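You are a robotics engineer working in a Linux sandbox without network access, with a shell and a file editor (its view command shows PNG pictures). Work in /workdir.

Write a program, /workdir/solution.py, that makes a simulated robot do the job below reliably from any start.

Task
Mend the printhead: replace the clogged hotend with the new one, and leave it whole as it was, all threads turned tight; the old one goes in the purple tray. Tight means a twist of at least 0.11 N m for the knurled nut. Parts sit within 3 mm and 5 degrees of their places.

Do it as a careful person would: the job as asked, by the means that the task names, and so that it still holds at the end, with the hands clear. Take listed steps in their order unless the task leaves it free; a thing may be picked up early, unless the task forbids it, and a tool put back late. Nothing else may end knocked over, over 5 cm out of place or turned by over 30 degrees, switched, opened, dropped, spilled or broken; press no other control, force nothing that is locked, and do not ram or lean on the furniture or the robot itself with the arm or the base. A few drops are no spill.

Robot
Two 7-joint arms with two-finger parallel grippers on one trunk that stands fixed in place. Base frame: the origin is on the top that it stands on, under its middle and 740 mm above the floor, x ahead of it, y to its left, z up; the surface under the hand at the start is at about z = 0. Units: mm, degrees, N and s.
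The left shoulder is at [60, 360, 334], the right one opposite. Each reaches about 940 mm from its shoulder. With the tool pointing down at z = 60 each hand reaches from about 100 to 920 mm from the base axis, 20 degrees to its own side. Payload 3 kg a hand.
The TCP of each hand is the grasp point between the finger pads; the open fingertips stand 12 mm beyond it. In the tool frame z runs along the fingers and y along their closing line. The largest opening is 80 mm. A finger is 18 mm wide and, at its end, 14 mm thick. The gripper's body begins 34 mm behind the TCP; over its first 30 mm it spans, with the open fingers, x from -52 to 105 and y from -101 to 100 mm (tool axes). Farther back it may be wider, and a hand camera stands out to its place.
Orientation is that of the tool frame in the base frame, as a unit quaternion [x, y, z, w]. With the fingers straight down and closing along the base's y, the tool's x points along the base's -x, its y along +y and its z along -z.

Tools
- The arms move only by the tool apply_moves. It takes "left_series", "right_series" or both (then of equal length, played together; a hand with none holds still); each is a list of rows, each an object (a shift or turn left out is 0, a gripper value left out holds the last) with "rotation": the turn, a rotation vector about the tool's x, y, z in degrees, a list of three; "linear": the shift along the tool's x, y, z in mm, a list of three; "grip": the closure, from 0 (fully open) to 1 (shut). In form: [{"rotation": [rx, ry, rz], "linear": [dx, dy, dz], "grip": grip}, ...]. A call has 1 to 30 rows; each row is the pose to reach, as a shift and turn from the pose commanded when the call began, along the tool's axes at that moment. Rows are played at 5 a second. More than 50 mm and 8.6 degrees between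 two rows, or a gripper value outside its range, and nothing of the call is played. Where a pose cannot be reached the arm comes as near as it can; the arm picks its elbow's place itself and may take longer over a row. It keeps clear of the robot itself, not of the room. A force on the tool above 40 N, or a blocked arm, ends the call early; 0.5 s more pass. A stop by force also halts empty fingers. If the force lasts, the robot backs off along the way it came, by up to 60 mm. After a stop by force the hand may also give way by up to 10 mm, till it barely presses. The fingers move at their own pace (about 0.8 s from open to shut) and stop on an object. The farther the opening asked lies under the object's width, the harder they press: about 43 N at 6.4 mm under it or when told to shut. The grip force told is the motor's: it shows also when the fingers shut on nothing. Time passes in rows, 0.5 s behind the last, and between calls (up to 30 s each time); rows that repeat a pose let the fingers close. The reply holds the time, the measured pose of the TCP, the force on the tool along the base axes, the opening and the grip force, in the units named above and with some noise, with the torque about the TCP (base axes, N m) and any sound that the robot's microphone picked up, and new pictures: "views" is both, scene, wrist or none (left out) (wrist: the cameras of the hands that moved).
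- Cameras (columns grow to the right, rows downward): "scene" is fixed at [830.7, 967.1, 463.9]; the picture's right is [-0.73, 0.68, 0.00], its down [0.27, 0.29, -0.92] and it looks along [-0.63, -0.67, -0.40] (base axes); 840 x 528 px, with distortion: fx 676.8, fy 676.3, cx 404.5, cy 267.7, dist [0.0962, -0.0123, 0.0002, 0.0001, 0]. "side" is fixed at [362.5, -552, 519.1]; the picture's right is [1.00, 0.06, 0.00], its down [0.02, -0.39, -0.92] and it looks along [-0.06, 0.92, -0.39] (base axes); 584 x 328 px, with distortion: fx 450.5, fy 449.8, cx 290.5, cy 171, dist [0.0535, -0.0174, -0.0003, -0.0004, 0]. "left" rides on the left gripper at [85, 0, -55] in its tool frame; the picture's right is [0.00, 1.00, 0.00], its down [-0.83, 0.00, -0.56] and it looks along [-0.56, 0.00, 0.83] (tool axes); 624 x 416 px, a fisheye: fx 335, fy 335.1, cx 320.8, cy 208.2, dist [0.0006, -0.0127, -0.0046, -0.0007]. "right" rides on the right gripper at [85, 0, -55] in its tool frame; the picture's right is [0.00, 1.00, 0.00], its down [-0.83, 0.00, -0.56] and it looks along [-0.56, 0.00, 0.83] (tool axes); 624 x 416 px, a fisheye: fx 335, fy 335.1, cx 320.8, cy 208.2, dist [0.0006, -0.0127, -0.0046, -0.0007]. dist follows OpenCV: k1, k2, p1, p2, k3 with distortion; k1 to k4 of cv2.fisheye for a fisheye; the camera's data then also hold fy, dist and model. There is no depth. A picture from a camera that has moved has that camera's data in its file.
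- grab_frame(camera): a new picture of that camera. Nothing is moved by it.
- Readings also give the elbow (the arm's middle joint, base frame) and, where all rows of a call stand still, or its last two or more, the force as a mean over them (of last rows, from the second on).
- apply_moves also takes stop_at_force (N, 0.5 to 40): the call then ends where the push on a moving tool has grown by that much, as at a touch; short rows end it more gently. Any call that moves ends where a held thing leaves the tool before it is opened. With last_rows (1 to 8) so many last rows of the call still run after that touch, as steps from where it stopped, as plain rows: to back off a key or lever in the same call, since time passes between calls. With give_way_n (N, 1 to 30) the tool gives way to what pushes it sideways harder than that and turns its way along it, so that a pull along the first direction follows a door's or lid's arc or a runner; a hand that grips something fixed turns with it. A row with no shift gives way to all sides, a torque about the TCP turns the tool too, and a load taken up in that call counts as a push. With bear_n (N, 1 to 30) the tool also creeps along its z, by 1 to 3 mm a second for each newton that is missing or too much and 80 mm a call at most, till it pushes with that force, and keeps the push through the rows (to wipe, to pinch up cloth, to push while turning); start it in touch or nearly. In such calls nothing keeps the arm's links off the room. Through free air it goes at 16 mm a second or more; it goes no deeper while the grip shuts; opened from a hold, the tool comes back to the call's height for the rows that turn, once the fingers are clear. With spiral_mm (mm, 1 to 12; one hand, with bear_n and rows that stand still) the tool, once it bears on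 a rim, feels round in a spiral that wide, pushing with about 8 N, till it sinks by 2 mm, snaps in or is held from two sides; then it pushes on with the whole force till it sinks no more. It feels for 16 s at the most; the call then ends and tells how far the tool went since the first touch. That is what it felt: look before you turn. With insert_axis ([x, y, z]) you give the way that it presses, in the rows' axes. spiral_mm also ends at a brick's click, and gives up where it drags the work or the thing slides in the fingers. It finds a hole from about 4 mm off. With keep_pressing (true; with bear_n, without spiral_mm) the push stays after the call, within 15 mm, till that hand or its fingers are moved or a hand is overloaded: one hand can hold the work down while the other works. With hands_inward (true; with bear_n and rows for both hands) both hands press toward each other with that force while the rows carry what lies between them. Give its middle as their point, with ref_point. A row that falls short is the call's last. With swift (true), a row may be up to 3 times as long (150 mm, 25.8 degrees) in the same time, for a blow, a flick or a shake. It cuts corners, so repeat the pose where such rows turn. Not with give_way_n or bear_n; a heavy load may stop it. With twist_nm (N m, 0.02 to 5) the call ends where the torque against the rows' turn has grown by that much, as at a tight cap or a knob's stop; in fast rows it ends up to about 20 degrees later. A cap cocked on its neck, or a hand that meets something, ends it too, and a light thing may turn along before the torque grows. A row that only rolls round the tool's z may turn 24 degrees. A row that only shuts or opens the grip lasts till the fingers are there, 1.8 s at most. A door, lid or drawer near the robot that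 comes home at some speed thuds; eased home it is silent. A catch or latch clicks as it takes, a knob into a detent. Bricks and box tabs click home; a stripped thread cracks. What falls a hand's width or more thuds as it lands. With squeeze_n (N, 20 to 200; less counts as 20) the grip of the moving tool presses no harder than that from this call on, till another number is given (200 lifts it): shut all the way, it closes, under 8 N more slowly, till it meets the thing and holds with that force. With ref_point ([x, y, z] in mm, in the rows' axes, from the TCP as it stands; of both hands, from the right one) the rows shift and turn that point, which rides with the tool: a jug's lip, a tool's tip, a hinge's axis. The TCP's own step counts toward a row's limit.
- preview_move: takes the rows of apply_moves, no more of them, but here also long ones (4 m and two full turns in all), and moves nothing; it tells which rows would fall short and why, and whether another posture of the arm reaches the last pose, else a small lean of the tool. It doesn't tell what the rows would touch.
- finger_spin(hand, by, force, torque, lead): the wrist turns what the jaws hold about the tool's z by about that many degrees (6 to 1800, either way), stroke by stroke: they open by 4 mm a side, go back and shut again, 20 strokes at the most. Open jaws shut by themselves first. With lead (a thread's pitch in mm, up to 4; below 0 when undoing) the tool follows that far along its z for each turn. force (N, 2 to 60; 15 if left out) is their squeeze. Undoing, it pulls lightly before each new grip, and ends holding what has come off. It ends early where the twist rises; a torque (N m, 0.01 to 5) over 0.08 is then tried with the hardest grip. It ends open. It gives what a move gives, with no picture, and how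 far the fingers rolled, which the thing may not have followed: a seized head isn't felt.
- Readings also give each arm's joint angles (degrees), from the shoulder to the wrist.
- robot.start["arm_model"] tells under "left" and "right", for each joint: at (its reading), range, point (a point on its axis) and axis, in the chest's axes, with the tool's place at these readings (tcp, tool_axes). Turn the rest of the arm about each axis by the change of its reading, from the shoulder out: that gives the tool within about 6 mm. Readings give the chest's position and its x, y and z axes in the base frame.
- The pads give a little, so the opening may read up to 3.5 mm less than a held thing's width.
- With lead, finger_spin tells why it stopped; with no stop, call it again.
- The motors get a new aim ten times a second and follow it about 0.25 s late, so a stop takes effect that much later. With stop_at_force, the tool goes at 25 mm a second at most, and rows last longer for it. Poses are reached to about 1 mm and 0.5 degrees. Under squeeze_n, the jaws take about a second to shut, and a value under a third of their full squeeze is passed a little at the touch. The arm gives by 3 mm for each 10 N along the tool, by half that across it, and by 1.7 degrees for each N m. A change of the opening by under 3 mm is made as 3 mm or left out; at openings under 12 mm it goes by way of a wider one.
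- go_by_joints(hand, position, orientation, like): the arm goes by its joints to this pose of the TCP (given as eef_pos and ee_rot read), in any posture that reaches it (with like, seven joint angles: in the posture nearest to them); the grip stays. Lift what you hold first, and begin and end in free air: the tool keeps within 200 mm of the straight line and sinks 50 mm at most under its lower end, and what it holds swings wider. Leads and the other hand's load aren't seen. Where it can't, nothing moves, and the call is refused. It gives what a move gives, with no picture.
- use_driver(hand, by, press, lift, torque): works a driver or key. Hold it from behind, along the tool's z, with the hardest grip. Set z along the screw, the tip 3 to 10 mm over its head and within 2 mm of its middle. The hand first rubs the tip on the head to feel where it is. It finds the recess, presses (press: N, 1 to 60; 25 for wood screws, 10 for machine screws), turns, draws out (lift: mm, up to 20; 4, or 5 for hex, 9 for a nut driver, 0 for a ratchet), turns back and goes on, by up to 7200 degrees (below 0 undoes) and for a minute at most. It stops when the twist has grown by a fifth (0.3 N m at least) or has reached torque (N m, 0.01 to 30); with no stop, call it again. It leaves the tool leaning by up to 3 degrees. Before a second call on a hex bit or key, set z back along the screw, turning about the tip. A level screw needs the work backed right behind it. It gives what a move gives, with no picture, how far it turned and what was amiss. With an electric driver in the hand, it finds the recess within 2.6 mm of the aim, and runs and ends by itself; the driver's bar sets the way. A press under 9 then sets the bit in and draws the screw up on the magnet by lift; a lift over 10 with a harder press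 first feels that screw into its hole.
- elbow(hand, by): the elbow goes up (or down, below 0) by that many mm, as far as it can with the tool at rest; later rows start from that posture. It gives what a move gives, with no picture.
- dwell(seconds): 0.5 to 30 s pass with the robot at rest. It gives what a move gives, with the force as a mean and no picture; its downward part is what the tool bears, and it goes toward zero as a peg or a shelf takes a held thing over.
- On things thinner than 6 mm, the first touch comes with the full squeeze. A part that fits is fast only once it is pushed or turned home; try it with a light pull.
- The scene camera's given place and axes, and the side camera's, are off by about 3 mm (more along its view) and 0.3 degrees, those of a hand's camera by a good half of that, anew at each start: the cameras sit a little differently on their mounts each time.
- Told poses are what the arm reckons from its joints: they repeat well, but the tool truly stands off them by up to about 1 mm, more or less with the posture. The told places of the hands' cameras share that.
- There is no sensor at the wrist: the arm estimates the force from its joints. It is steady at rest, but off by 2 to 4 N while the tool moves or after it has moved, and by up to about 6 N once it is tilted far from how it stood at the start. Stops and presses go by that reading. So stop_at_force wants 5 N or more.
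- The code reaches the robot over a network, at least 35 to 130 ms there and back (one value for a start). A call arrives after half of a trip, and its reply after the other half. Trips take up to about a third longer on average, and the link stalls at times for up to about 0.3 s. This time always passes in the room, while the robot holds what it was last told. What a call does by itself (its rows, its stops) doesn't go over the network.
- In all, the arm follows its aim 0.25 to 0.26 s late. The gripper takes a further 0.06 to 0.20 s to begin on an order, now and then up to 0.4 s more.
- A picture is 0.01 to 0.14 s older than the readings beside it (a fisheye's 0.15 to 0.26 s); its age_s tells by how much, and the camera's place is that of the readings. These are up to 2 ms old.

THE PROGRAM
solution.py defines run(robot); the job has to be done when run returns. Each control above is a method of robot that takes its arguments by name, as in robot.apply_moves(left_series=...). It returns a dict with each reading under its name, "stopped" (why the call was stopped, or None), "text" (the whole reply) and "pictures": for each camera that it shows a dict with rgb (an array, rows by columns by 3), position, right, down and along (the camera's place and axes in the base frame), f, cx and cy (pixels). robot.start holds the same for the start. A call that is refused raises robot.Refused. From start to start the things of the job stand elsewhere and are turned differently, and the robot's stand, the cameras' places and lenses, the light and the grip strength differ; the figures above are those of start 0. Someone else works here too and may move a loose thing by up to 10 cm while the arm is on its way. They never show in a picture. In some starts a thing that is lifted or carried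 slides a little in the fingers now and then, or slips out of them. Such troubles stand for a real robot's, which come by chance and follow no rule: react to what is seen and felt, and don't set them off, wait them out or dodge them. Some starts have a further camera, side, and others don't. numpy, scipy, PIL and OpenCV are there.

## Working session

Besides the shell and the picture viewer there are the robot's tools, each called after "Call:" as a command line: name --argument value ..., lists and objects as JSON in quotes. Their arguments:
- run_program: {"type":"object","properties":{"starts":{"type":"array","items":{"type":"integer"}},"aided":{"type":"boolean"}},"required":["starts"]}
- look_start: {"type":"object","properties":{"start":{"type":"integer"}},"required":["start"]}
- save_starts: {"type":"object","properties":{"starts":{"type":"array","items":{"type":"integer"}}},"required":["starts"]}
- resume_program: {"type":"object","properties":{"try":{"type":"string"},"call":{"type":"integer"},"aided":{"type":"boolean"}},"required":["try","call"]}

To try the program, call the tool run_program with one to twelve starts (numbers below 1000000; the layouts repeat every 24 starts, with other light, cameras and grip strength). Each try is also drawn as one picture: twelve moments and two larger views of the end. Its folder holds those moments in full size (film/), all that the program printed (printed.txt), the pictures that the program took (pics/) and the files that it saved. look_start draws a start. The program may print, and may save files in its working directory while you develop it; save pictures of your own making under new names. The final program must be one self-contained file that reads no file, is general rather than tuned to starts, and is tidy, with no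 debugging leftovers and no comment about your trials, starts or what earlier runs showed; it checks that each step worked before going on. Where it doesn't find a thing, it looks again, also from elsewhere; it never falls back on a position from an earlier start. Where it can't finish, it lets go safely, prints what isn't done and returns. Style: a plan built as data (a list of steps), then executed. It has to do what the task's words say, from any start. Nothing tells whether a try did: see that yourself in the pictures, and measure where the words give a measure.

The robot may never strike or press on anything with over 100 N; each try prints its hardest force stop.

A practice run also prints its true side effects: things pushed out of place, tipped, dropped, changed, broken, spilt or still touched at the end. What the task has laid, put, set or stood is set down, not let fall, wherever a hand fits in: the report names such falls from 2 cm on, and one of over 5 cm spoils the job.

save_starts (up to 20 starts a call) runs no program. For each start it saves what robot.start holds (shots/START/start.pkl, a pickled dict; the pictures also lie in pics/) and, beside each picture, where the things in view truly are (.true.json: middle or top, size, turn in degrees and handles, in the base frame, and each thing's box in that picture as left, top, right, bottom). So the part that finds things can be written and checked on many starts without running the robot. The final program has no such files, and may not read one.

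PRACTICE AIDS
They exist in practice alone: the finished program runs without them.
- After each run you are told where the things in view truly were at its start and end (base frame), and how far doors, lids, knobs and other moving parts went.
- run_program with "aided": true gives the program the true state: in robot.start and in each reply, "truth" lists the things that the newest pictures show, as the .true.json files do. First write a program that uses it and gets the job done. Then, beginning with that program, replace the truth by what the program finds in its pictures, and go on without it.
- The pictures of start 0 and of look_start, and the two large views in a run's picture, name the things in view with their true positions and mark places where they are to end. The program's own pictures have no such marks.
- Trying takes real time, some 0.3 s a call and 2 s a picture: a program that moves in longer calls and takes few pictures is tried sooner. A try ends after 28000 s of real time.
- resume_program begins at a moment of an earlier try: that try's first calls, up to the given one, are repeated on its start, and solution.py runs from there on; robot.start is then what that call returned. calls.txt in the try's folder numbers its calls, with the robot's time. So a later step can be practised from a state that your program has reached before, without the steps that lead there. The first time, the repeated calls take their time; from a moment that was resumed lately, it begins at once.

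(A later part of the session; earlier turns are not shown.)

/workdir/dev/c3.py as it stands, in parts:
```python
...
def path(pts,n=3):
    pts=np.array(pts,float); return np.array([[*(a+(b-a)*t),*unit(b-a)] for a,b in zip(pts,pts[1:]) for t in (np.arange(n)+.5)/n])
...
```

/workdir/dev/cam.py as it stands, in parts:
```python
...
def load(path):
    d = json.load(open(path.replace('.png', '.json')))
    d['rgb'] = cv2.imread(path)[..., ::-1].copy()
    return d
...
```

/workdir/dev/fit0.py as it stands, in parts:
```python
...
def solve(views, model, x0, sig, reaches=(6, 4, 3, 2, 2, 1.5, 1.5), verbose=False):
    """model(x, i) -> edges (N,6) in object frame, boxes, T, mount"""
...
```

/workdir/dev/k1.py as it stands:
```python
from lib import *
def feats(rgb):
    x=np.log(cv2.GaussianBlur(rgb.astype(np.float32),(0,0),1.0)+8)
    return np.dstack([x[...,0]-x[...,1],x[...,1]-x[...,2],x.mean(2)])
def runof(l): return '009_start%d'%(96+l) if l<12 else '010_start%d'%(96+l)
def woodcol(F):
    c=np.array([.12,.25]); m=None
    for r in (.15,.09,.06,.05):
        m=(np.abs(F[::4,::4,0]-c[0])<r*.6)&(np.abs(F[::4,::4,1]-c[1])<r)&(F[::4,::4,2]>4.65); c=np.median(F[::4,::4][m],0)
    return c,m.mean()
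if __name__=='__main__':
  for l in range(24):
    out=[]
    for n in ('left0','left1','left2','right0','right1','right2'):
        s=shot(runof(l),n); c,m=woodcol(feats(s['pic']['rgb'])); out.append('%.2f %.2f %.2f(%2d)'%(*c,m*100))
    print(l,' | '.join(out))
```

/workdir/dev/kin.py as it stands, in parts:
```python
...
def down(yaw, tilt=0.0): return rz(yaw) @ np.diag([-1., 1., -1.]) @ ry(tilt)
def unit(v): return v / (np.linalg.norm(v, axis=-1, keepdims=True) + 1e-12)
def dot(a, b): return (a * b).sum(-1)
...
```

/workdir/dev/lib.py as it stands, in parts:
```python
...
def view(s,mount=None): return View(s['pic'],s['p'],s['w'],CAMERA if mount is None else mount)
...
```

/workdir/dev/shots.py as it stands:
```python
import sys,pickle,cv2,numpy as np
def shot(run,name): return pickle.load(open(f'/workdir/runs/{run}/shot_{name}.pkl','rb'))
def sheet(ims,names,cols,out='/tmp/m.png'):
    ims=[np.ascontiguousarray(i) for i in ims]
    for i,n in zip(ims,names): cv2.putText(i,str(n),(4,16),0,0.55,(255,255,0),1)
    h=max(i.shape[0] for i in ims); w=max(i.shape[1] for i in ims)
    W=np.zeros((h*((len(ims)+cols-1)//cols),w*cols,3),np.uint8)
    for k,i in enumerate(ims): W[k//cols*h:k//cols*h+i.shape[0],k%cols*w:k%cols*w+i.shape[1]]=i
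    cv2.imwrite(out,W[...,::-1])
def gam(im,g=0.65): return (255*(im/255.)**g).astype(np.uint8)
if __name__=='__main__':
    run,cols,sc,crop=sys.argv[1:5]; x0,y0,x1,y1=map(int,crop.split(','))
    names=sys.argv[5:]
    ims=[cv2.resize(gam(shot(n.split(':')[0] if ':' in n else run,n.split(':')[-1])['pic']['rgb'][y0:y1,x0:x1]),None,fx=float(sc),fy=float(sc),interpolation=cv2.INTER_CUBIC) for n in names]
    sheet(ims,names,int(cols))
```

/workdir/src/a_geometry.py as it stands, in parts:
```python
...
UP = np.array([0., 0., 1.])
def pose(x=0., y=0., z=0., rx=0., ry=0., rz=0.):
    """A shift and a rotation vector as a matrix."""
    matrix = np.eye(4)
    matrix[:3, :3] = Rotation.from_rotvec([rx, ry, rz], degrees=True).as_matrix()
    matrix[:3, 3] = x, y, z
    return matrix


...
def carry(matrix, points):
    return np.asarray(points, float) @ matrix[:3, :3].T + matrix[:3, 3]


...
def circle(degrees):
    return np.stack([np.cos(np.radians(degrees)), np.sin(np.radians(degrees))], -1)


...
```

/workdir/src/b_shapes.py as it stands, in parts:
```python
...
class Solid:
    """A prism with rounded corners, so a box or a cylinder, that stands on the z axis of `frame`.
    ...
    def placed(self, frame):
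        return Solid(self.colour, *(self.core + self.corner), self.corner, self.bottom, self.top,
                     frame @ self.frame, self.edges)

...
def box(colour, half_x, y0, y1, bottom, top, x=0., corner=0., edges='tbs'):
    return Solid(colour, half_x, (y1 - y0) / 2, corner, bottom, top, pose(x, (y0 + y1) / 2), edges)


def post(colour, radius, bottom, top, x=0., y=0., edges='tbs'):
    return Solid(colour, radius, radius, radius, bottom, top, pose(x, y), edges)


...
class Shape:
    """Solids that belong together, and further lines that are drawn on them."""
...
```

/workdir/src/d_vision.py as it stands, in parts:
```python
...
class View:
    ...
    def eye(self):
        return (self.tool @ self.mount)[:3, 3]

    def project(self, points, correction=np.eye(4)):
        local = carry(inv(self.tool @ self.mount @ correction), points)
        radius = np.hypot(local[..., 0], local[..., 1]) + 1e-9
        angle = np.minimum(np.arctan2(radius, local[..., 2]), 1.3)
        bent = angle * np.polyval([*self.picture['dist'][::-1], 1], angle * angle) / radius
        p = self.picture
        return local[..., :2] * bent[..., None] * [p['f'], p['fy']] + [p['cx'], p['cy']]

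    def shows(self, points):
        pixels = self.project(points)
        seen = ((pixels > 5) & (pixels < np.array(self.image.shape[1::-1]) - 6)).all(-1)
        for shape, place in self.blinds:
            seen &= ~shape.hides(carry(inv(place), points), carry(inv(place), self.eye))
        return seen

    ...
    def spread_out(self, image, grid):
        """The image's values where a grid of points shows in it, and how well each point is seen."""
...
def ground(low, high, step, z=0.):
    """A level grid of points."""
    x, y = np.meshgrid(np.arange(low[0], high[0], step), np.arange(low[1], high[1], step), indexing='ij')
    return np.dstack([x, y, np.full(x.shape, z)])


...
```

View /tmp/m.png

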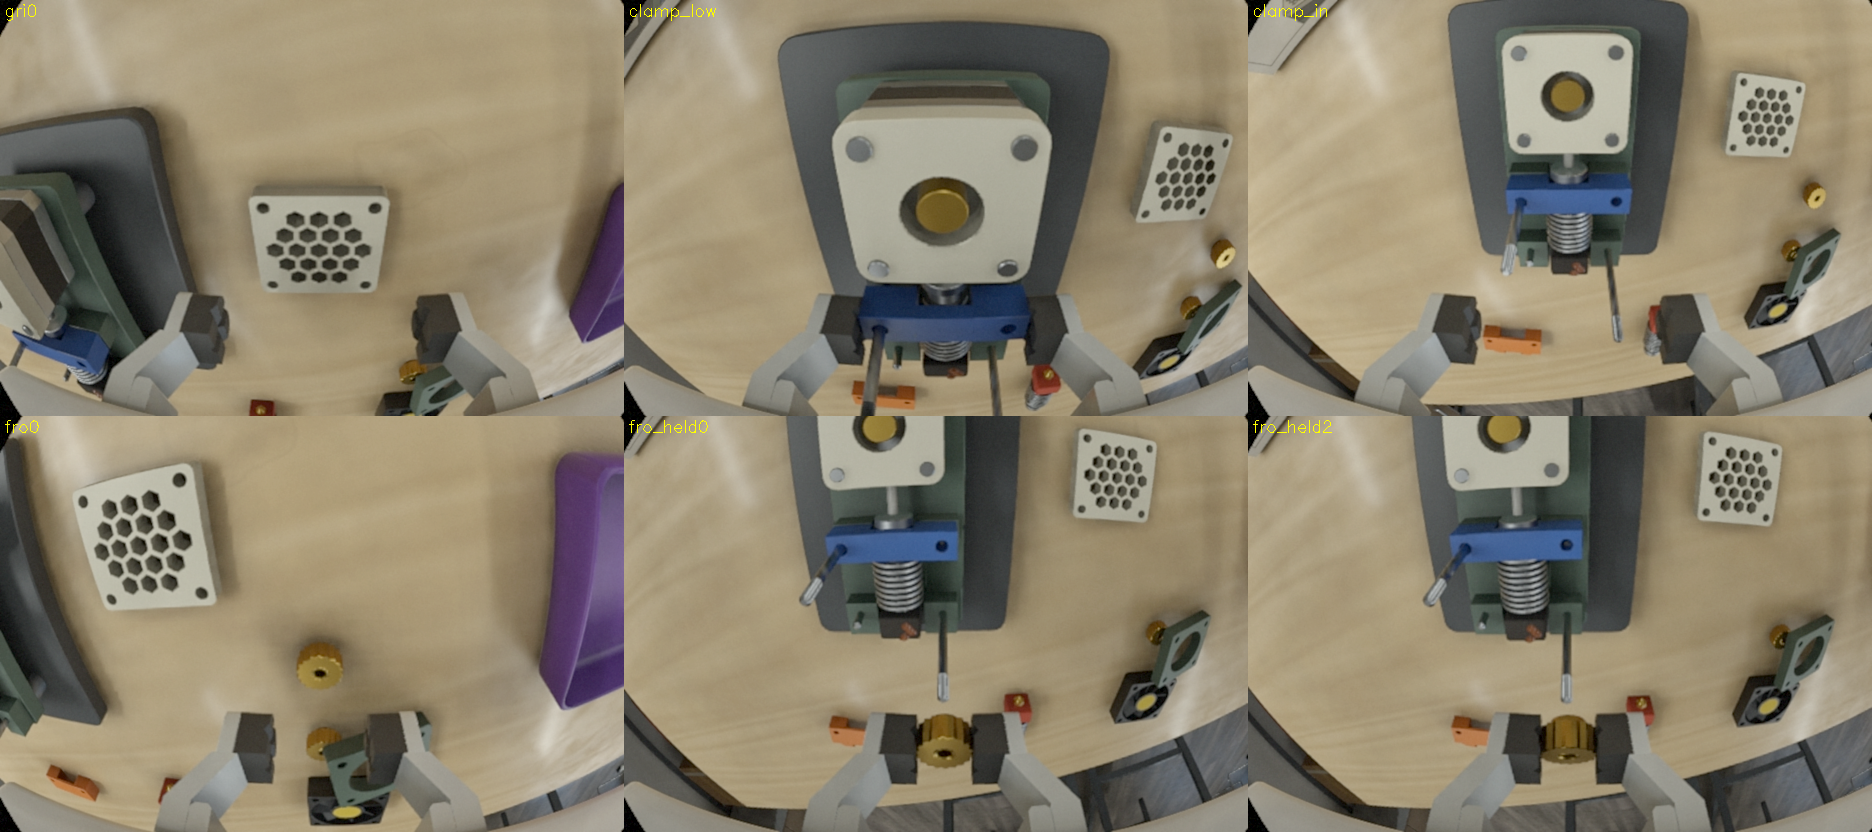

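```bash
cd /workdir; python3 - <<'E'
import sys; sys.path.insert(0,'dev')
from shots import *
import pickle
ims=[];ns=[]
for s in (2,7,16,20):
    d=pickle.load(open(f'shots/{s}/start.pkl','rb'))
    ims.append(gam(d['pictures']['scene']['rgb'],.8)); ns.append(s)
    print(s,d['chest position'],d['arm_model']['left']['point'][:2],d['arm_model']['right']['point'][:2], d['pictures']['scene']['position'], list(d['pictures']))
sheet(ims,ns,2)
E
```

```text
2 [-0.1, 0.2, 334.0] [[60.0, 360.0, 0.0], [60.0, 360.0, 0.0]] [[60.0, -360.0, 0.0], [60.0, -360.0, 0.0]] [ 119.1 1099.5  405.4] ['scene', 'right', 'left', 'side']
7 [-0.0, -0.1, 334.0] [[60.0, 360.0, 0.0], [60.0, 360.0, 0.0]] [[60.0, -360.0, 0.0], [60.0, -360.0, 0.0]] [1014.3  660.2  408.7] ['scene', 'right', 'left', 'side']
16 [-0.0, -0.1, 334.0] [[60.0, 360.0, 0.0], [60.0, 360.0, 0.0]] [[60.0, -360.0, 0.0], [60.0, -360.0, 0.0]] [ 207.8 -672.2  389.4] ['scene', 'right', 'left', 'side']
20 [-0.0, -0.1, 333.9] [[60.0, 360.0, 0.0], [60.0, 360.0, 0.0]] [[60.0, -360.0, 0.0], [60.0, -360.0, 0.0]] [ 670.3 -820.   417.1] ['scene', 'right', 'left', 'side']
```

View /tmp/m.png

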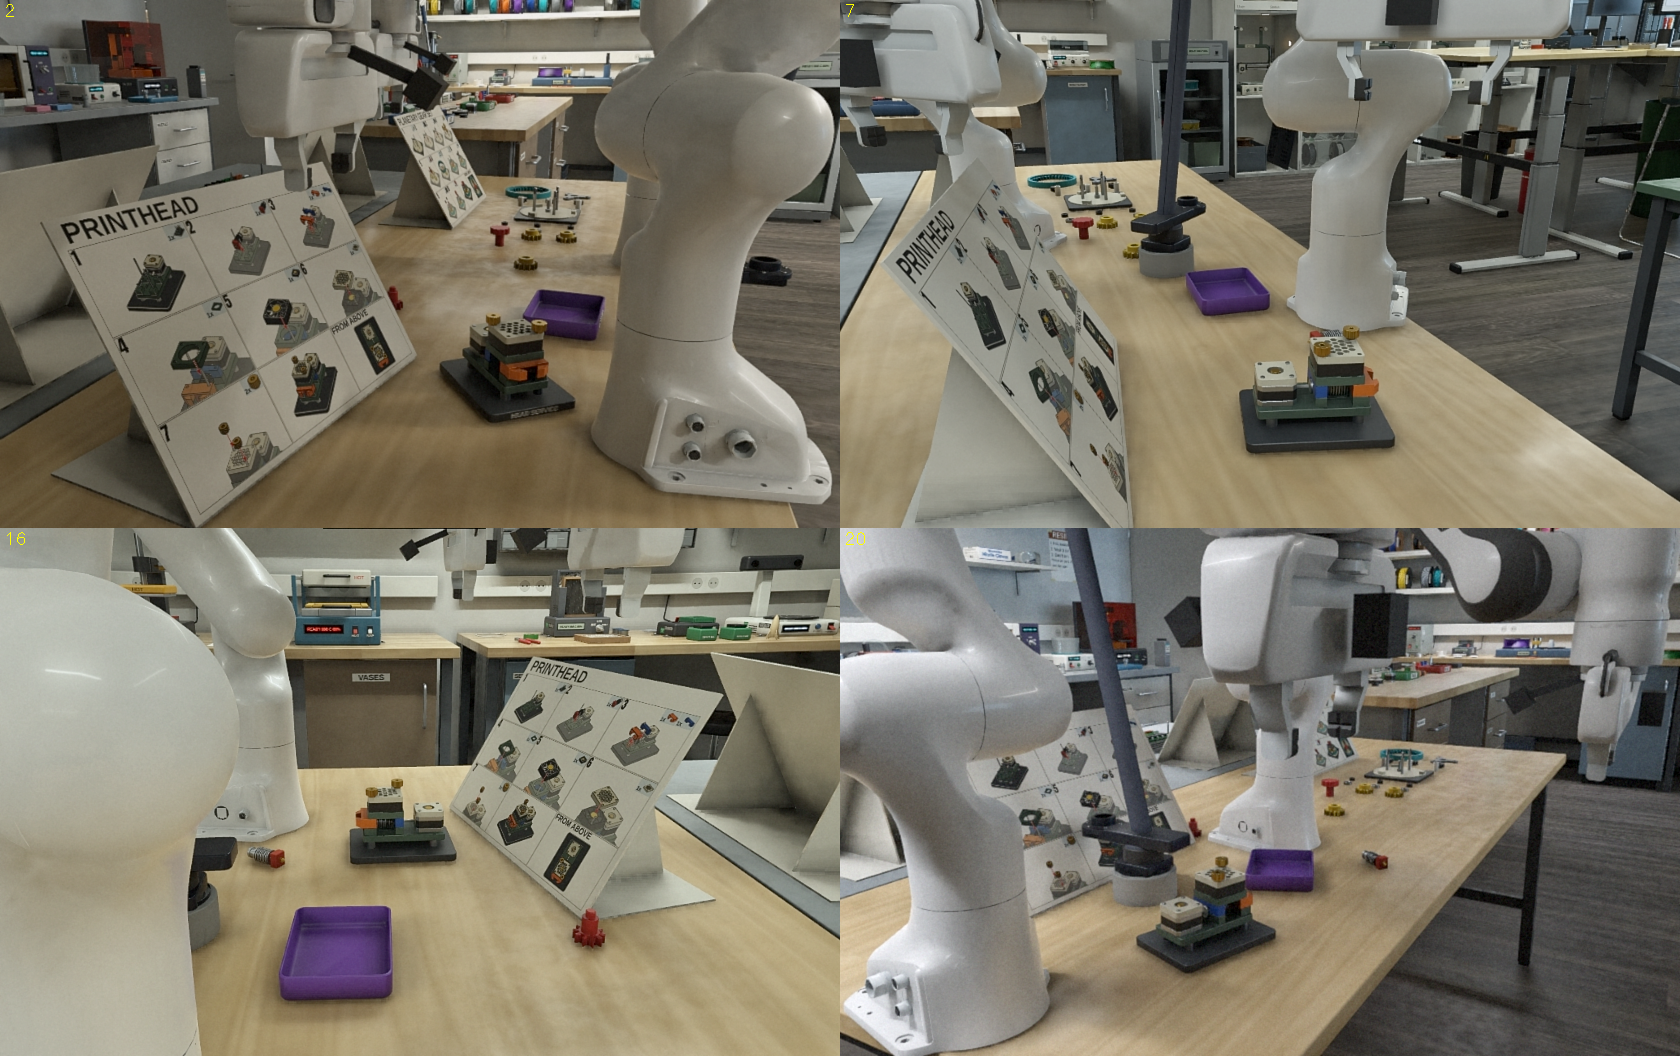

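```bash
cd /workdir; python3 - <<'E'
import pickle,numpy as np,cv2
np.set_printoptions(precision=1,suppress=True)
def ray(p,u,v):
    K=np.array([[p['f'],0,p['cx']],[0,p['fy'],p['cy']],[0,0,1]]); x,y=cv2.undistortPoints(np.array([[[u,v]]],float),K,np.array(p['dist'],float))[0,0]
    return x*np.array(p['right'])+y*np.array(p['down'])+np.array(p['along'])
P={s:pickle.load(open(f'shots/{s}/start.pkl','rb'))['pictures']['scene'] for s in (7,20)}
n=[np.cross(ray(P[7],328,205),ray(P[7],340,0)),np.cross(ray(P[20],300,295),ray(P[20],246,0))]
c=[n[0]@P[7]['position'],n[1]@P[20]['position']]
for z in (100,200,300,400,600): print(z,np.linalg.solve(np.array([n[0],n[1],[0,0,1]]),[*c,z]))
def tri(a,b):
    A=[];B=[]
    for s,(u,v) in ((7,a),(20,b)):
        d=ray(P[s],u,v); d/=np.linalg.norm(d); M=np.eye(3)-np.outer(d,d); A.append(M); B.append(M@P[s]['position'])
    return np.linalg.lstsq(np.vstack(A),np.hstack(B),rcond=None)[0]
print('foot',tri((326,262),(305,355)),'ring',tri((349,201),(261,292)),'front',tri((312,218),(340,308)))
E
```

```text
100 [ -0.3   3.  100. ]
200 [-18.4   3.3 200. ]
300 [-36.6   3.6 300. ]
400 [-54.7   3.8 400. ]
600 [-91.    4.4 600. ]
foot [ 4.4  1.5 22.1] ring [-81.7   1.1 115.9] front [ 63.4  12.6 112.8]
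```

```bash
cd /workdir; python3 - <<'E'
import sys; sys.path.insert(0,'dev')
from lib import *
from k1 import runof
ims=[];ns=[]
for l in (2,7,20):
    for n in ('left0','left1','left2','right0','right1','right2'):
        ims.append(cv2.resize(gam(shot(runof(l),n)['pic']['rgb']),None,fx=.85,fy=.85,interpolation=cv2.INTER_AREA)); ns.append(f'{l} {n}')
sheet(ims,ns,3)
E
```

```text
(no output)
```

View /tmp/m.png

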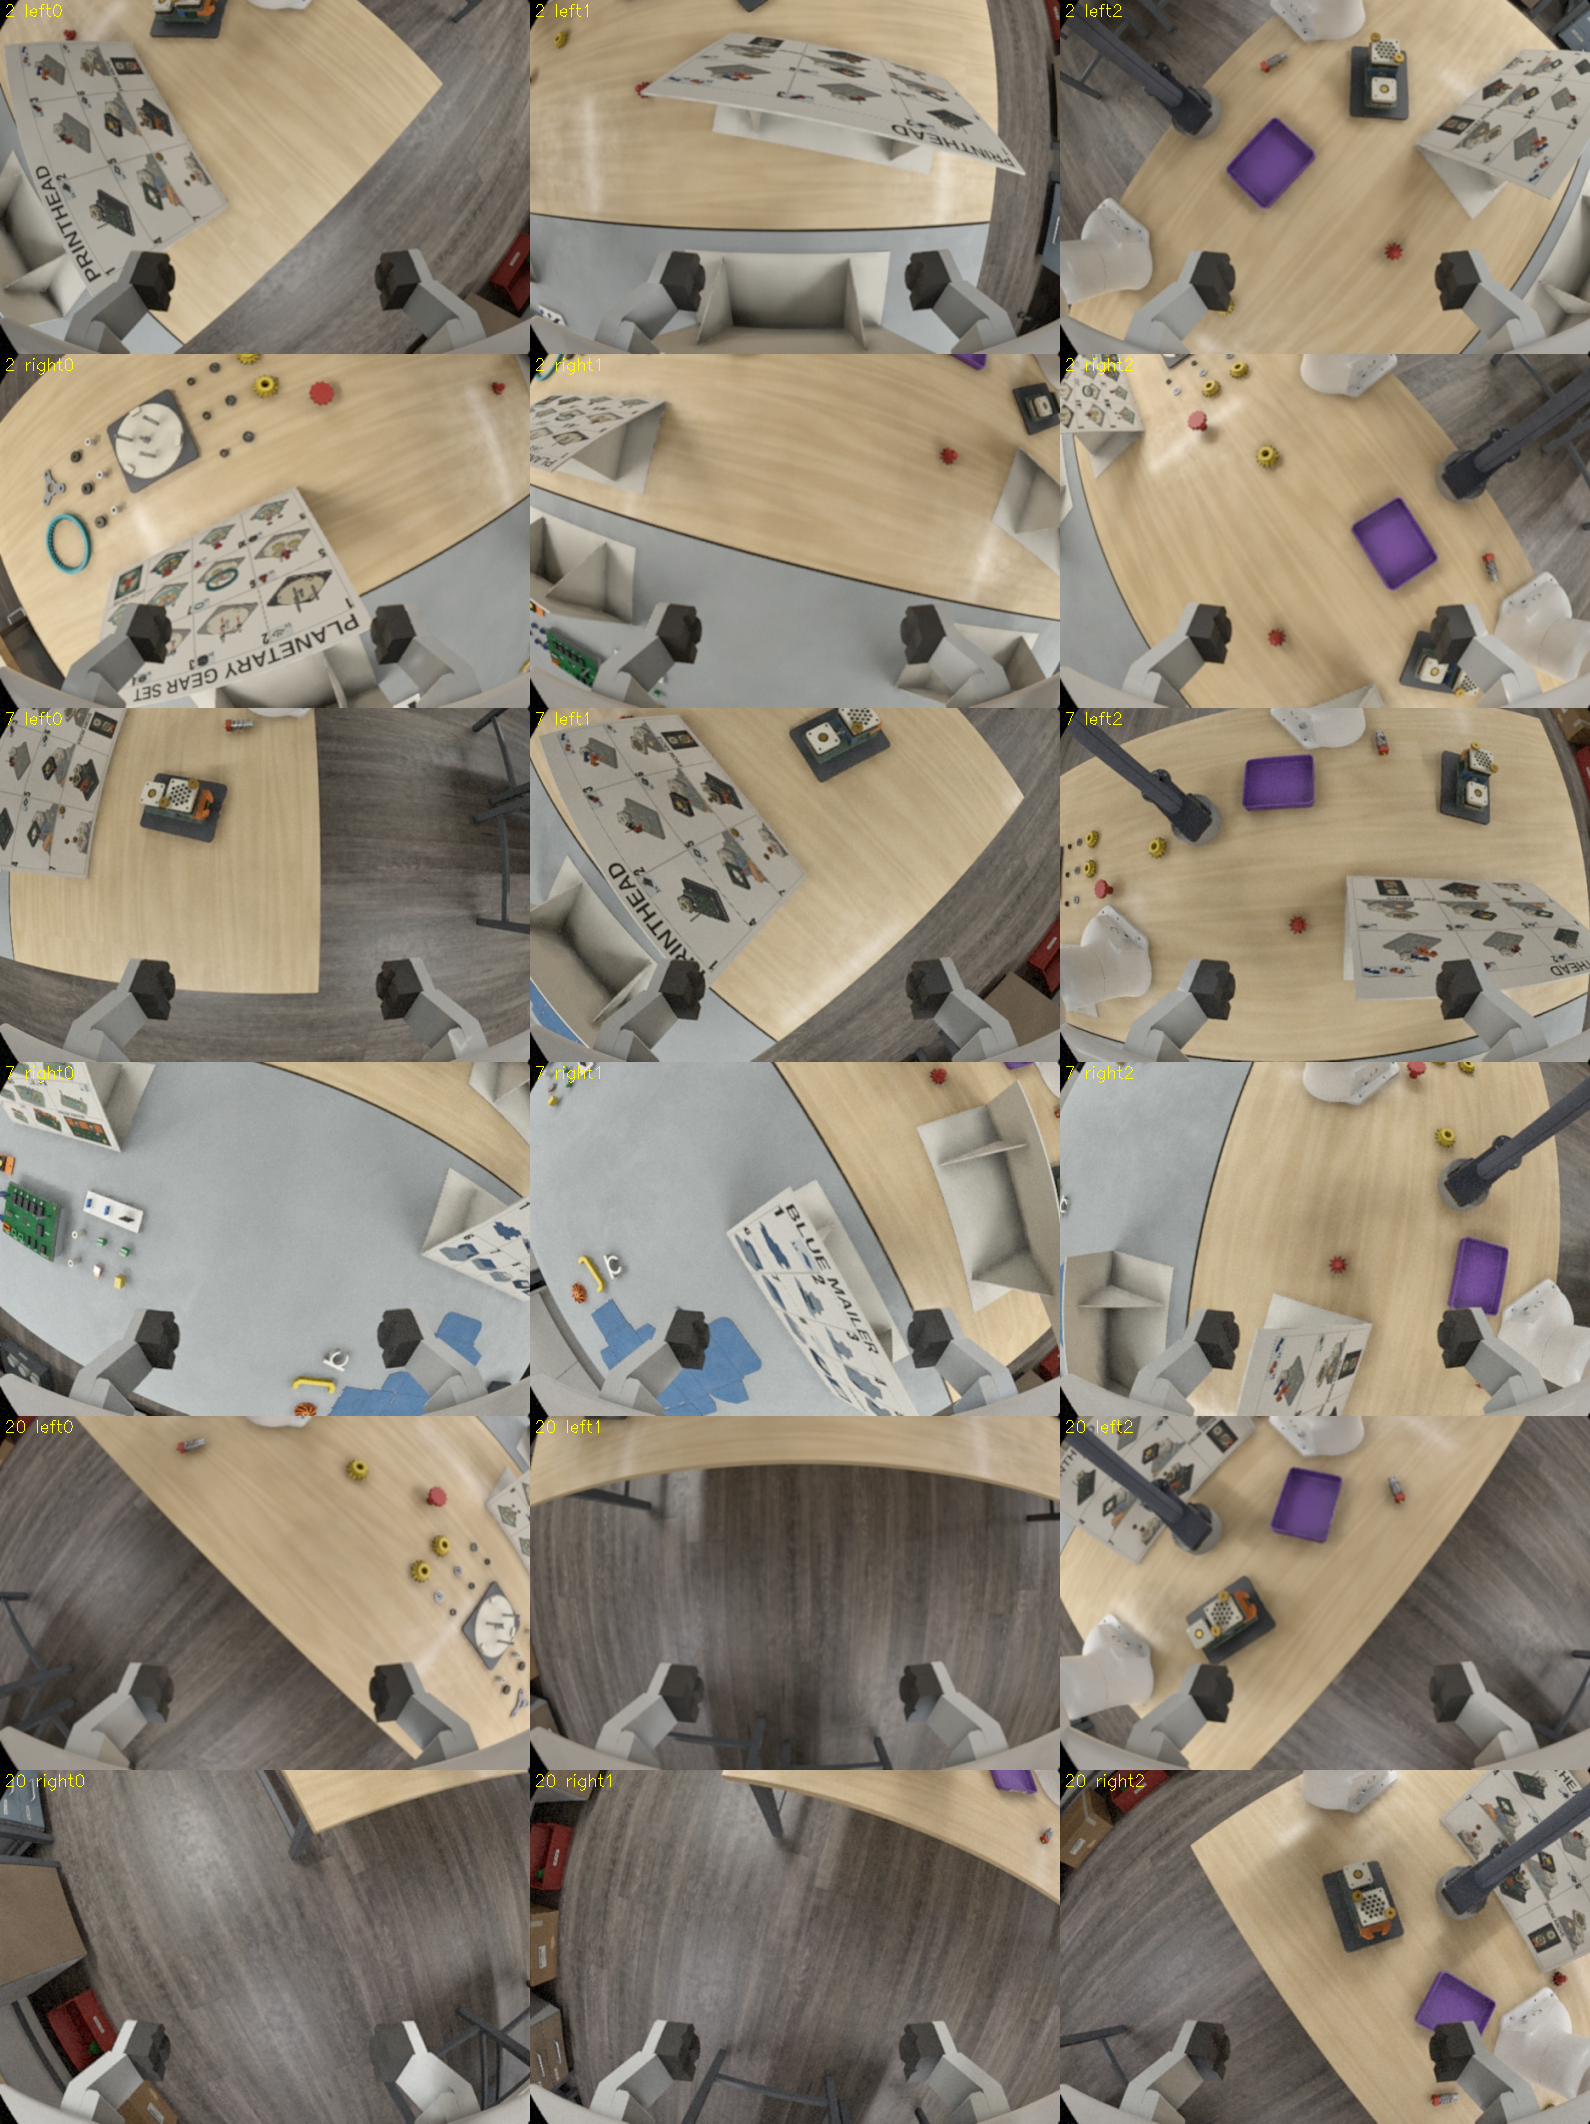

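```bash
cd /workdir; cat > dev/r2.py <<'E'
from lib import *
from k1 import runof
import json
def truthof(l):
    T={}
    for f in sorted(glob.glob(f'/workdir/shots/{l}/pics/*.true.json')):
        d=json.load(open(f))
        for t in (d if isinstance(d,list) else d.get('things',d)): T.setdefault(t['name'],[]).append(t)
    return T
def leaflets(l):
    out={}
    for n in ('left0','left1','left2','right0','right1','right2'):
        for t in shot(runof(l),n)['truth'] or []:
            if t['name']=='leaflet': out[tuple(t['centre'])]=pose(*t['centre'][:2],0,rz=t['yaw'])
    return list(out.values())
if __name__=='__main__':
  for l in (0,2,4,7,10,13,16,19,22):
    for n in ('left0','left1','left2','right0','right1','right2'):
        s=shot(runof(l),n); v=view(s); L=leaflets(l)[0]
        g=np.array([[x,-96+193*h,265*h] for x in np.linspace(-190,190,20) for h in np.linspace(.1,.9,12)]); P=carry(L,g); ok=v.shows(P)
        if ok.sum()<100: continue
        px=np.rint(v.project(P[ok])).astype(int); t=v.tones[px[:,1],px[:,0]]
        front=(carry(inv(L),v.eye)-[0,-96,0])@[0,-265,193]>0
        print(l,n,'front' if front else 'back',np.percentile(t,[15,50,85],axis=0).T.round(2).tolist())
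  for l in (0,3,7,11,12,19):
    v=view(shot(runof(l),'right0')); print('grey',l,np.percentile(v.tones[60:200,250:400].reshape(-1,3),[5,50,95],axis=0).T.round(2).tolist())
  for l,n in ((20,'right0'),(20,'right1'),(20,'left1')):
    v=view(shot(runof(l),n)); print('floor',l,np.percentile(v.tones[150:280,100:500].reshape(-1,3),[5,50,95],axis=0).T.round(2).tolist())
E
cd dev; python3 r2.py | sed -e 's/0000[0-9]*//g' -e 's/9999[0-9]*/9/g' | python3 -c "
import sys,re
for l in sys.stdin: print(re.sub(r'(\d\.\d\d)\d+',r'\1',l),end='')"
```

```text
0 left0 front [[-0.13, -0.11, -0.09], [-0.25, -0.23, -0.18], [-0.76, -0.09, 0.02]]
0 left1 front [[-0.13, -0.11, -0.09], [-0.25, -0.23, -0.18], [-0.8, -0.15, 0.0]]
0 left2 front [[-0.13, -0.11, -0.08], [-0.26, -0.23, -0.16], [-0.61, -0.04, 0.06]]
0 right1 back [[-0.08, -0.07, -0.05], [-0.14, -0.12, -0.1], [-0.78, -0.39, -0.22]]
2 left0 front [[-0.12, -0.11, -0.1], [-0.23, -0.21, -0.18], [-0.74, -0.12, 0.01]]
2 left1 front [[-0.13, -0.12, -0.1], [-0.23, -0.22, -0.18], [-0.43, 0.05, 0.12]]
2 left2 front [[-0.13, -0.12, -0.1], [-0.24, -0.23, -0.19], [-0.47, 0.1, 0.21]]
4 right0 front [[-0.15, -0.14, -0.11], [-0.25, -0.25, -0.19], [-0.52, 0.09, 0.16]]
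4 right2 front [[-0.16, -0.14, -0.13], [-0.25, -0.24, -0.21], [-0.64, 0.12, 0.18]]
7 left0 front [[-0.12, -0.1, -0.09], [-0.23, -0.21, -0.18], [-0.75, -0.05, 0.03]]
7 left1 front [[-0.11, -0.1, -0.07], [-0.21, -0.2, -0.13], [-0.79, -0.09, -0.01]]
7 left2 front [[-0.12, -0.11, -0.09], [-0.22, -0.21, -0.16], [-0.63, -0.03, 0.03]]
7 right1 back [[-0.1, -0.08, -0.06], [-0.16, -0.14, -0.12], [-0.81, -0.47, -0.22]]
10 right0 front [[-0.15, -0.13, -0.11], [-0.23, -0.22, -0.17], [-0.69, 0.05, 0.1]]
10 right2 front [[-0.15, -0.12, -0.11], [-0.23, -0.22, -0.17], [-0.72, 0.1, 0.15]]
13 right0 front [[-0.15, -0.14, -0.11], [-0.27, -0.26, -0.19], [-0.39, 0.17, 0.26]]
13 right2 front [[-0.12, -0.11, -0.1], [-0.22, -0.21, -0.18], [-0.77, -0.07, 0.04]]
16 left0 front [[-0.12, -0.11, -0.09], [-0.21, -0.2, -0.17], [-0.83, -0.25, -0.19]]
16 left1 front [[-0.13, -0.11, -0.1], [-0.23, -0.2, -0.16], [-0.62, -0.11, 0.13]]
16 left2 front [[-0.14, -0.12, -0.11], [-0.23, -0.21, -0.19], [-0.7, 0.03, 0.07]]
16 right1 front [[-0.13, -0.12, -0.1], [-0.22, -0.21, -0.17], [-0.66, -0.02, 0.04]]
19 left0 front [[-0.13, -0.11, -0.09], [-0.24, -0.22, -0.18], [-0.75, -0.05, 0.08]]
19 left1 front [[-0.12, -0.1, -0.08], [-0.23, -0.22, -0.16], [-0.67, -0.11, -0.01]]
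19 left2 front [[-0.13, -0.11, -0.08], [-0.24, -0.22, -0.16], [-0.89, -0.24, -0.06]]
19 right1 front [[-0.1, -0.09, -0.08], [-0.17, -0.15, -0.13], [-0.84, -0.61, -0.34]]
22 right0 front [[-0.12, -0.1, -0.08], [-0.22, -0.21, -0.14], [-0.75, -0.08, -0.02]]
22 right2 front [[-0.12, -0.1, -0.09], [-0.22, -0.21, -0.15], [-0.85, 0.0, 0.05]]
grey 0 [[-0.19, -0.18, -0.18], [-0.32, -0.31, -0.3], [0.01, 0.05, 0.1]]
grey 3 [[-0.21, -0.21, -0.2], [-0.35, -0.35, -0.34], [0.08, 0.12, 0.18]]
grey 7 [[-0.2, -0.19, -0.18], [-0.33, -0.32, -0.31], [-0.06, -0.02, 0.03]]
grey 11 [[-0.21, -0.2, -0.2], [-0.33, -0.32, -0.31], [-0.13, -0.1, -0.07]]
grey 12 [[-0.2, -0.2, -0.19], [-0.33, -0.33, -0.32], [-0.05, -0.02, 0.03]]
grey 19 [[-0.2, -0.19, -0.18], [-0.33, -0.33, -0.32], [0.03, 0.07, 0.12]]
floor 20 [[-0.11, -0.08, -0.04], [-0.29, -0.24, -0.19], [-0.95, -0.68, -0.44]]
floor 20 [[-0.12, -0.08, -0.03], [-0.3, -0.23, -0.17], [-1.09, -0.66, -0.37]]
floor 20 [[-0.1, -0.07, -0.04], [-0.27, -0.21, -0.16], [-1.08, -0.73, -0.42]]
```

```bash
cd /workdir; cat > src/e_kinematics.py <<'E'
# ---------------------------------------------------------------------------------- kinematics

# The right arm; the left one is its mirror image.
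SHOULDER = np.array([60., -360., 334.])
MIRROR = {'right': np.array([1., 1., 1.]), 'left': np.array([1., -1., 1.])}
LOWEST, HIGHEST = np.array([[-164, -99, -164, 6, -164, -33, -209], [164, 99, 164, 174, 164, 179, 119.]])
UPPER_ARM, FOREARM, ELBOW_OFFSET, WRIST_OFFSET, HAND_LENGTH = 316, 384, 82.5, 88, 207


def angle_about(axis, start, end):
    return np.degrees(np.arctan2(dot(np.cross(start, end), axis), dot(start, end)))


def postures(hand, tool, step=3.):
    """All joint angles that reach a pose, one row for each step of the last joint and each branch."""
    mirror = MIRROR[hand]
    axes = mirror[:, None] * tool[:3, :3] * mirror
    rolls = np.arange(LOWEST[6], HIGHEST[6], step)
    wrist_branch, shoulder_branch = np.repeat([[1, -1, 1, -1], [1, 1, -1, -1]], len(rolls), 1)[..., None]
    rolls = np.tile(rolls, 4)
    outward = circle(180 - rolls) @ axes[:, :2].T
    sixth = np.cross(outward, axes[:, 2])
    span = mirror * tool[:3, 3] - HAND_LENGTH * axes[:, 2] - WRIST_OFFSET * outward - SHOULDER
    length, span = norm(span, axis=1, keepdims=True), unit(span)
    upper, lower = np.hypot(UPPER_ARM, ELBOW_OFFSET), np.hypot(FOREARM, ELBOW_OFFSET)
    with np.errstate(invalid='ignore'):
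        at_wrist, at_shoulder = (np.arccos((length ** 2 + near ** 2 - far ** 2) / (2 * length * near))
                                 + np.arcsin(ELBOW_OFFSET / near) for near, far in ((lower, upper), (upper, lower)))
        flat = span - dot(span, sixth)[:, None] * sixth
        share = np.cos(at_wrist) / norm(flat, axis=1, keepdims=True)
        fifth = share * unit(flat) + wrist_branch * np.sqrt(1 - share ** 2) * np.cross(sixth, unit(flat))
    fourth = unit(np.cross(span, fifth))
    third = np.cos(at_shoulder) * span + np.sin(at_shoulder) * np.cross(span, fourth)
    second = shoulder_branch * unit(np.cross(UP, third))
    joints = np.c_[angle_about(UP, [0, 1, 0], second), angle_about(second, UP, third),
                   angle_about(third, second, fourth), np.degrees(at_wrist + at_shoulder),
                   angle_about(fifth, fourth, sixth), angle_about(sixth, fifth, axes[:, 2]), rolls]
    return joints[((joints >= LOWEST) & (joints <= HIGHEST)).all(1)]


def skeleton(hand, joints):
    """For rows of joint angles: balls round the elbow and forearm, and the poses of the tool."""
    upper = Rotation.from_euler('ZYZ', joints[:, :3], degrees=True)
    fore = upper * Rotation.from_euler('Y', joints[:, 3:4], degrees=True)
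    bent = fore * Rotation.from_euler('ZY', joints[:, 4:6], degrees=True)
    elbow = SHOULDER + upper.apply([ELBOW_OFFSET, 0, UPPER_ARM])
    wrist = elbow + fore.apply([-ELBOW_OFFSET, 0, FOREARM])
    mirror, across = MIRROR[hand], bent.apply([0, 45, 0])
    balls = [elbow, wrist + across, wrist - across] + [wrist - fore.apply([0, 0, back]) for back in (80, 170, 260)]
    tools = np.tile(np.eye(4), (len(joints), 1, 1))
    tools[:, :3, :3] = mirror[:, None] * (bent * Rotation.from_euler('Z', joints[:, 6:], degrees=True)).as_matrix() * mirror
    tools[:, :3, 3] = mirror * (wrist + bent.apply([-WRIST_OFFSET, 0, HAND_LENGTH]))
    return np.dstack([mirror * np.stack(balls, 1), np.tile([80, 58, 58, 70, 65, 60], (len(joints), 1))]), tools


def hand_balls(opening):
    """Balls (x, y, z, radius) that fill the wrist, palm, camera and fingers, in the tool frame."""
    balls = [(0, 0, -215, 55), (0, 0, -150, 50), (0, 0, -66, 32), (-38, 0, -80, 22), (50, 0, -80, 18), (90, 0, -60, 24)]
    for side in (-1, 1):
        balls += [(0, side * 42, -66, 32), (0, side * 78, -74, 27), (0, side * 84, -52, 20),
                  (0, side * (opening / 2 + 17), -20, 15), (0, side * (opening / 2 + 7), 1, 11)]
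    return np.array(balls, float)


def strain(joints):
    """How awkward each posture is: twisted, or close to the end of a joint's range."""
    room = np.minimum(joints - LOWEST, HIGHEST - joints)
    twist = np.abs(joints[:, 2]) / 60 + np.abs(joints[:, 4]) / 90
    return twist + (np.maximum(1 - room / [20, 20, 20, 10, 12, 8, 30], 0) ** 2).sum(1) * 6


E
cat > src/f_room.py <<'E'
# ---------------------------------------------------------------------------------------- room

def stand():
    """The arms' columns and the mast between them."""
    solids = [post(None, 46, 0, 90), box(None, 85, -32, 32, 85, 125, x=-20),
              Solid(None, 18, 18, 18, 0, 700, pose(0, 3, 100, ry=-10.3), '')]
    for y in (-360, 360):
        solids += [box(None, 113, y - 92, y + 92, 0, 30, x=20, corner=75), post(None, 66, 0, 260, 60, y),
                   post(None, 105, 260, 395, 60, y)]
    return Shape(solids)


def disc(radius):
    return cv2.getStructuringElement(cv2.MORPH_ELLIPSE, (2 * radius + 1, 2 * radius + 1))


class Room:
    """What stands on the table, apart from the things of the job, and where its top is bare."""

    LOW, HIGH, CELL, FINE, TALLEST, CLUTTER = np.array([-260, -960, 0]), np.array([1060, 960, 480]), 12, 4, 280, 45

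    def __init__(self):
        self.stand = stand()
        axes = (np.arange(low, high, self.CELL) for low, high in zip(self.LOW, (*self.HIGH[:2], self.TALLEST)))
        self.voxels = np.stack(np.meshgrid(*axes, indexing='ij'), -1).astype(np.float32) + self.CELL / 2
        self.empty, self.looks, self.cards = np.zeros((3, *self.voxels.shape[:3]), np.float32)
        self.top = ground(self.LOW, self.HIGH, self.FINE)
        self.wood, self.weight = np.zeros((2, *self.top.shape[:2]))
        self.field = self.bare = None

    def add(self, view, solids):
        """Carve away the space in front of the table tops and of the known `solids`."""
        red, green, bright = np.moveaxis(cv2.GaussianBlur(view.tones, (0, 0), .8), 2, 0)
        wood = (np.abs(red) < .075) & (green > -.1) & (green < .2) & (bright > -1.1)
        grey = (np.abs(red + .21) < .045) & (np.abs(green + .35) < .065) & (bright > -.45)
        card = (np.abs(red + .11) < .06) & (np.abs(green + .19) < .1) & ((bright > -.35) | (green > -.16))
        wood, grey, card = (cv2.morphologyEx(mask.astype(np.uint8), cv2.MORPH_OPEN, disc(radius))
                            for mask, radius in ((wood, 2), (grey, 4), (card, 1)))
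        empty = cv2.erode(wood | grey, disc(1))
        for solid in solids + self.stand.solids:
            outline = carry(solid.frame, [(*point, z) for point in solid.rim[::4] for z in (solid.bottom, solid.top)])
            if (carry(inv(view.tool @ view.mount), outline)[:, 2] > 30).all():
                hull = cv2.convexHull(view.project(outline).astype(np.int32))
                cv2.polylines(cv2.fillConvexPoly(empty, hull, 1), [hull], True, 1, 9)
        seen = np.ones_like(empty)
        seen[int(.69 * len(seen)):] = 0
        layers = np.dstack([empty, seen, cv2.morphologyEx(card, cv2.MORPH_CLOSE, disc(12))]) * seen[..., None]
        pixels = view.project(self.voxels).reshape(len(self.voxels), -1, 2).astype(np.float32)
        votes = cv2.remap(layers, pixels, None, cv2.INTER_NEAREST).reshape(self.voxels.shape)
        self.empty, self.looks, self.cards = np.array([self.empty, self.looks, self.cards]) + np.moveaxis(votes, 3, 0)
        values, weight = view.spread_out(wood.astype(np.float32), self.top)
        self.wood, self.weight = self.wood + values * weight, self.weight + weight

    def settle(self):
        """Turn the votes into distances."""
        heights = self.voxels[..., 2]
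        solid = (self.empty == 0) & (self.looks > 0)
        tall = ndimage.binary_opening(solid & (self.cards > .55 * self.looks), np.ones((2, 2, 2)))
        labels = ndimage.label(tall)[0]
        tall &= np.isin(labels, labels[..., 0])
        self.heights = ((tall | (solid & (heights < self.CLUTTER))) * heights).max(2)
        free = self.heights[..., None] < np.arange(self.CELL / 2, self.HIGH[2], self.CELL)
        self.field = (ndimage.distance_transform_edt(free) - .5) * self.CELL
        self.bare = ndimage.distance_transform_edt(self.wood > .6 * self.weight + 1e-12) * self.FINE

    def distance(self, points):
        index = np.moveaxis((points - self.LOW) / self.CELL - .5, -1, 0)
        return ndimage.map_coordinates(self.field, index, order=1, mode='nearest')

    def bare_radius(self, points):
        index = np.moveaxis((points[..., :2] - self.LOW[:2]) / self.FINE, -1, 0)
        return ndimage.map_coordinates(self.bare, index, order=1)


E
cat > dev/r3.py <<'E'
from r2 import *
import kin
def things_true(l):
    T=truthof(l); c=T['head carriage'][0]; H=pose(*c['centre'][:2],0,rz=c['yaw'])@pose(0,-24)
    c=T['new hotend'][0]; N=pose(*c['centre'][:2],0,rz=c['yaw'])@pose(0,3.5)
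    c=T['purple tray'][0]; R=pose(*(c.get('centre') or c['top'])[:2],0,rz=c['yaw'])
    return H,N,R
def room_of(l):
    H,N,R=things_true(l); room=Room()
    solids=[box(None,58,-54,102,0,13).placed(H),box(None,31,-45,92,0,66).placed(H),box(None,29,-29,29,0,104).placed(H),box(None,11,-35,28,0,22).placed(N),box(None,70,-55,55,0,28,corner=12).placed(R)]
    for n in ('left0','left1','left2','right0','right1','right2'): room.add(view(shot(runof(l),n)),solids)
    room.settle(); return room
if __name__=='__main__':
    T=kin.down(30,20); P=pose(400,100,100); P[:3,:3]=T
    for h in ('left','right'):
        Q=postures(h,P); b,t=skeleton(h,Q); print(len(Q),np.abs(t-P).max())
    ims=[]
    for l in range(24):
        t=time.time(); room=room_of(l); dt=time.time()-t
        im=cv2.applyColorMap((room.heights/280*255).astype(np.uint8),cv2.COLORMAP_TURBO)[...,::-1]; im=cv2.resize(im,None,fx=3,fy=3,interpolation=0).copy()
        im[room.bare>40]=(150,120,60)
        px=lambda p: np.rint((p[...,:2]-room.LOW[:2])/4).astype(np.int32)[...,::-1]
        H,N,R=things_true(l)
        for L in leaflets(l): cv2.polylines(im,[px(carry(L,[[-210,-96,0],[210,-96,0],[210,96,0],[-210,96,0]]))],True,(255,255,255))
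        cv2.polylines(im,[px(carry(H,[[-58,-54,0],[58,-54,0],[58,102,0],[-58,102,0]]))],True,(0,255,0)); cv2.circle(im,px(H[:3,3]).tolist(),34,(0,255,0))
        cv2.circle(im,px(N[:3,3]).tolist(),6,(255,0,0),-1); cv2.circle(im,px(R[:3,3]).tolist(),14,(255,0,255))
        for y in (-360,0,360): cv2.circle(im,px(np.array([60*(y!=0),y,0])).tolist(),16,(255,255,255),2)
        ims.append(im[::-1,::-1]); 
    print(dt)
    sheet(ims[:12],range(12),4,'/tmp/m.png'); sheet(ims[12:],range(12,24),4,'/tmp/m2.png')
E
cd dev; python3 r3.py
```

```text
63 3.410889348742785e-10
40 3.9034375731716864e-10
0.9556899070739746
```

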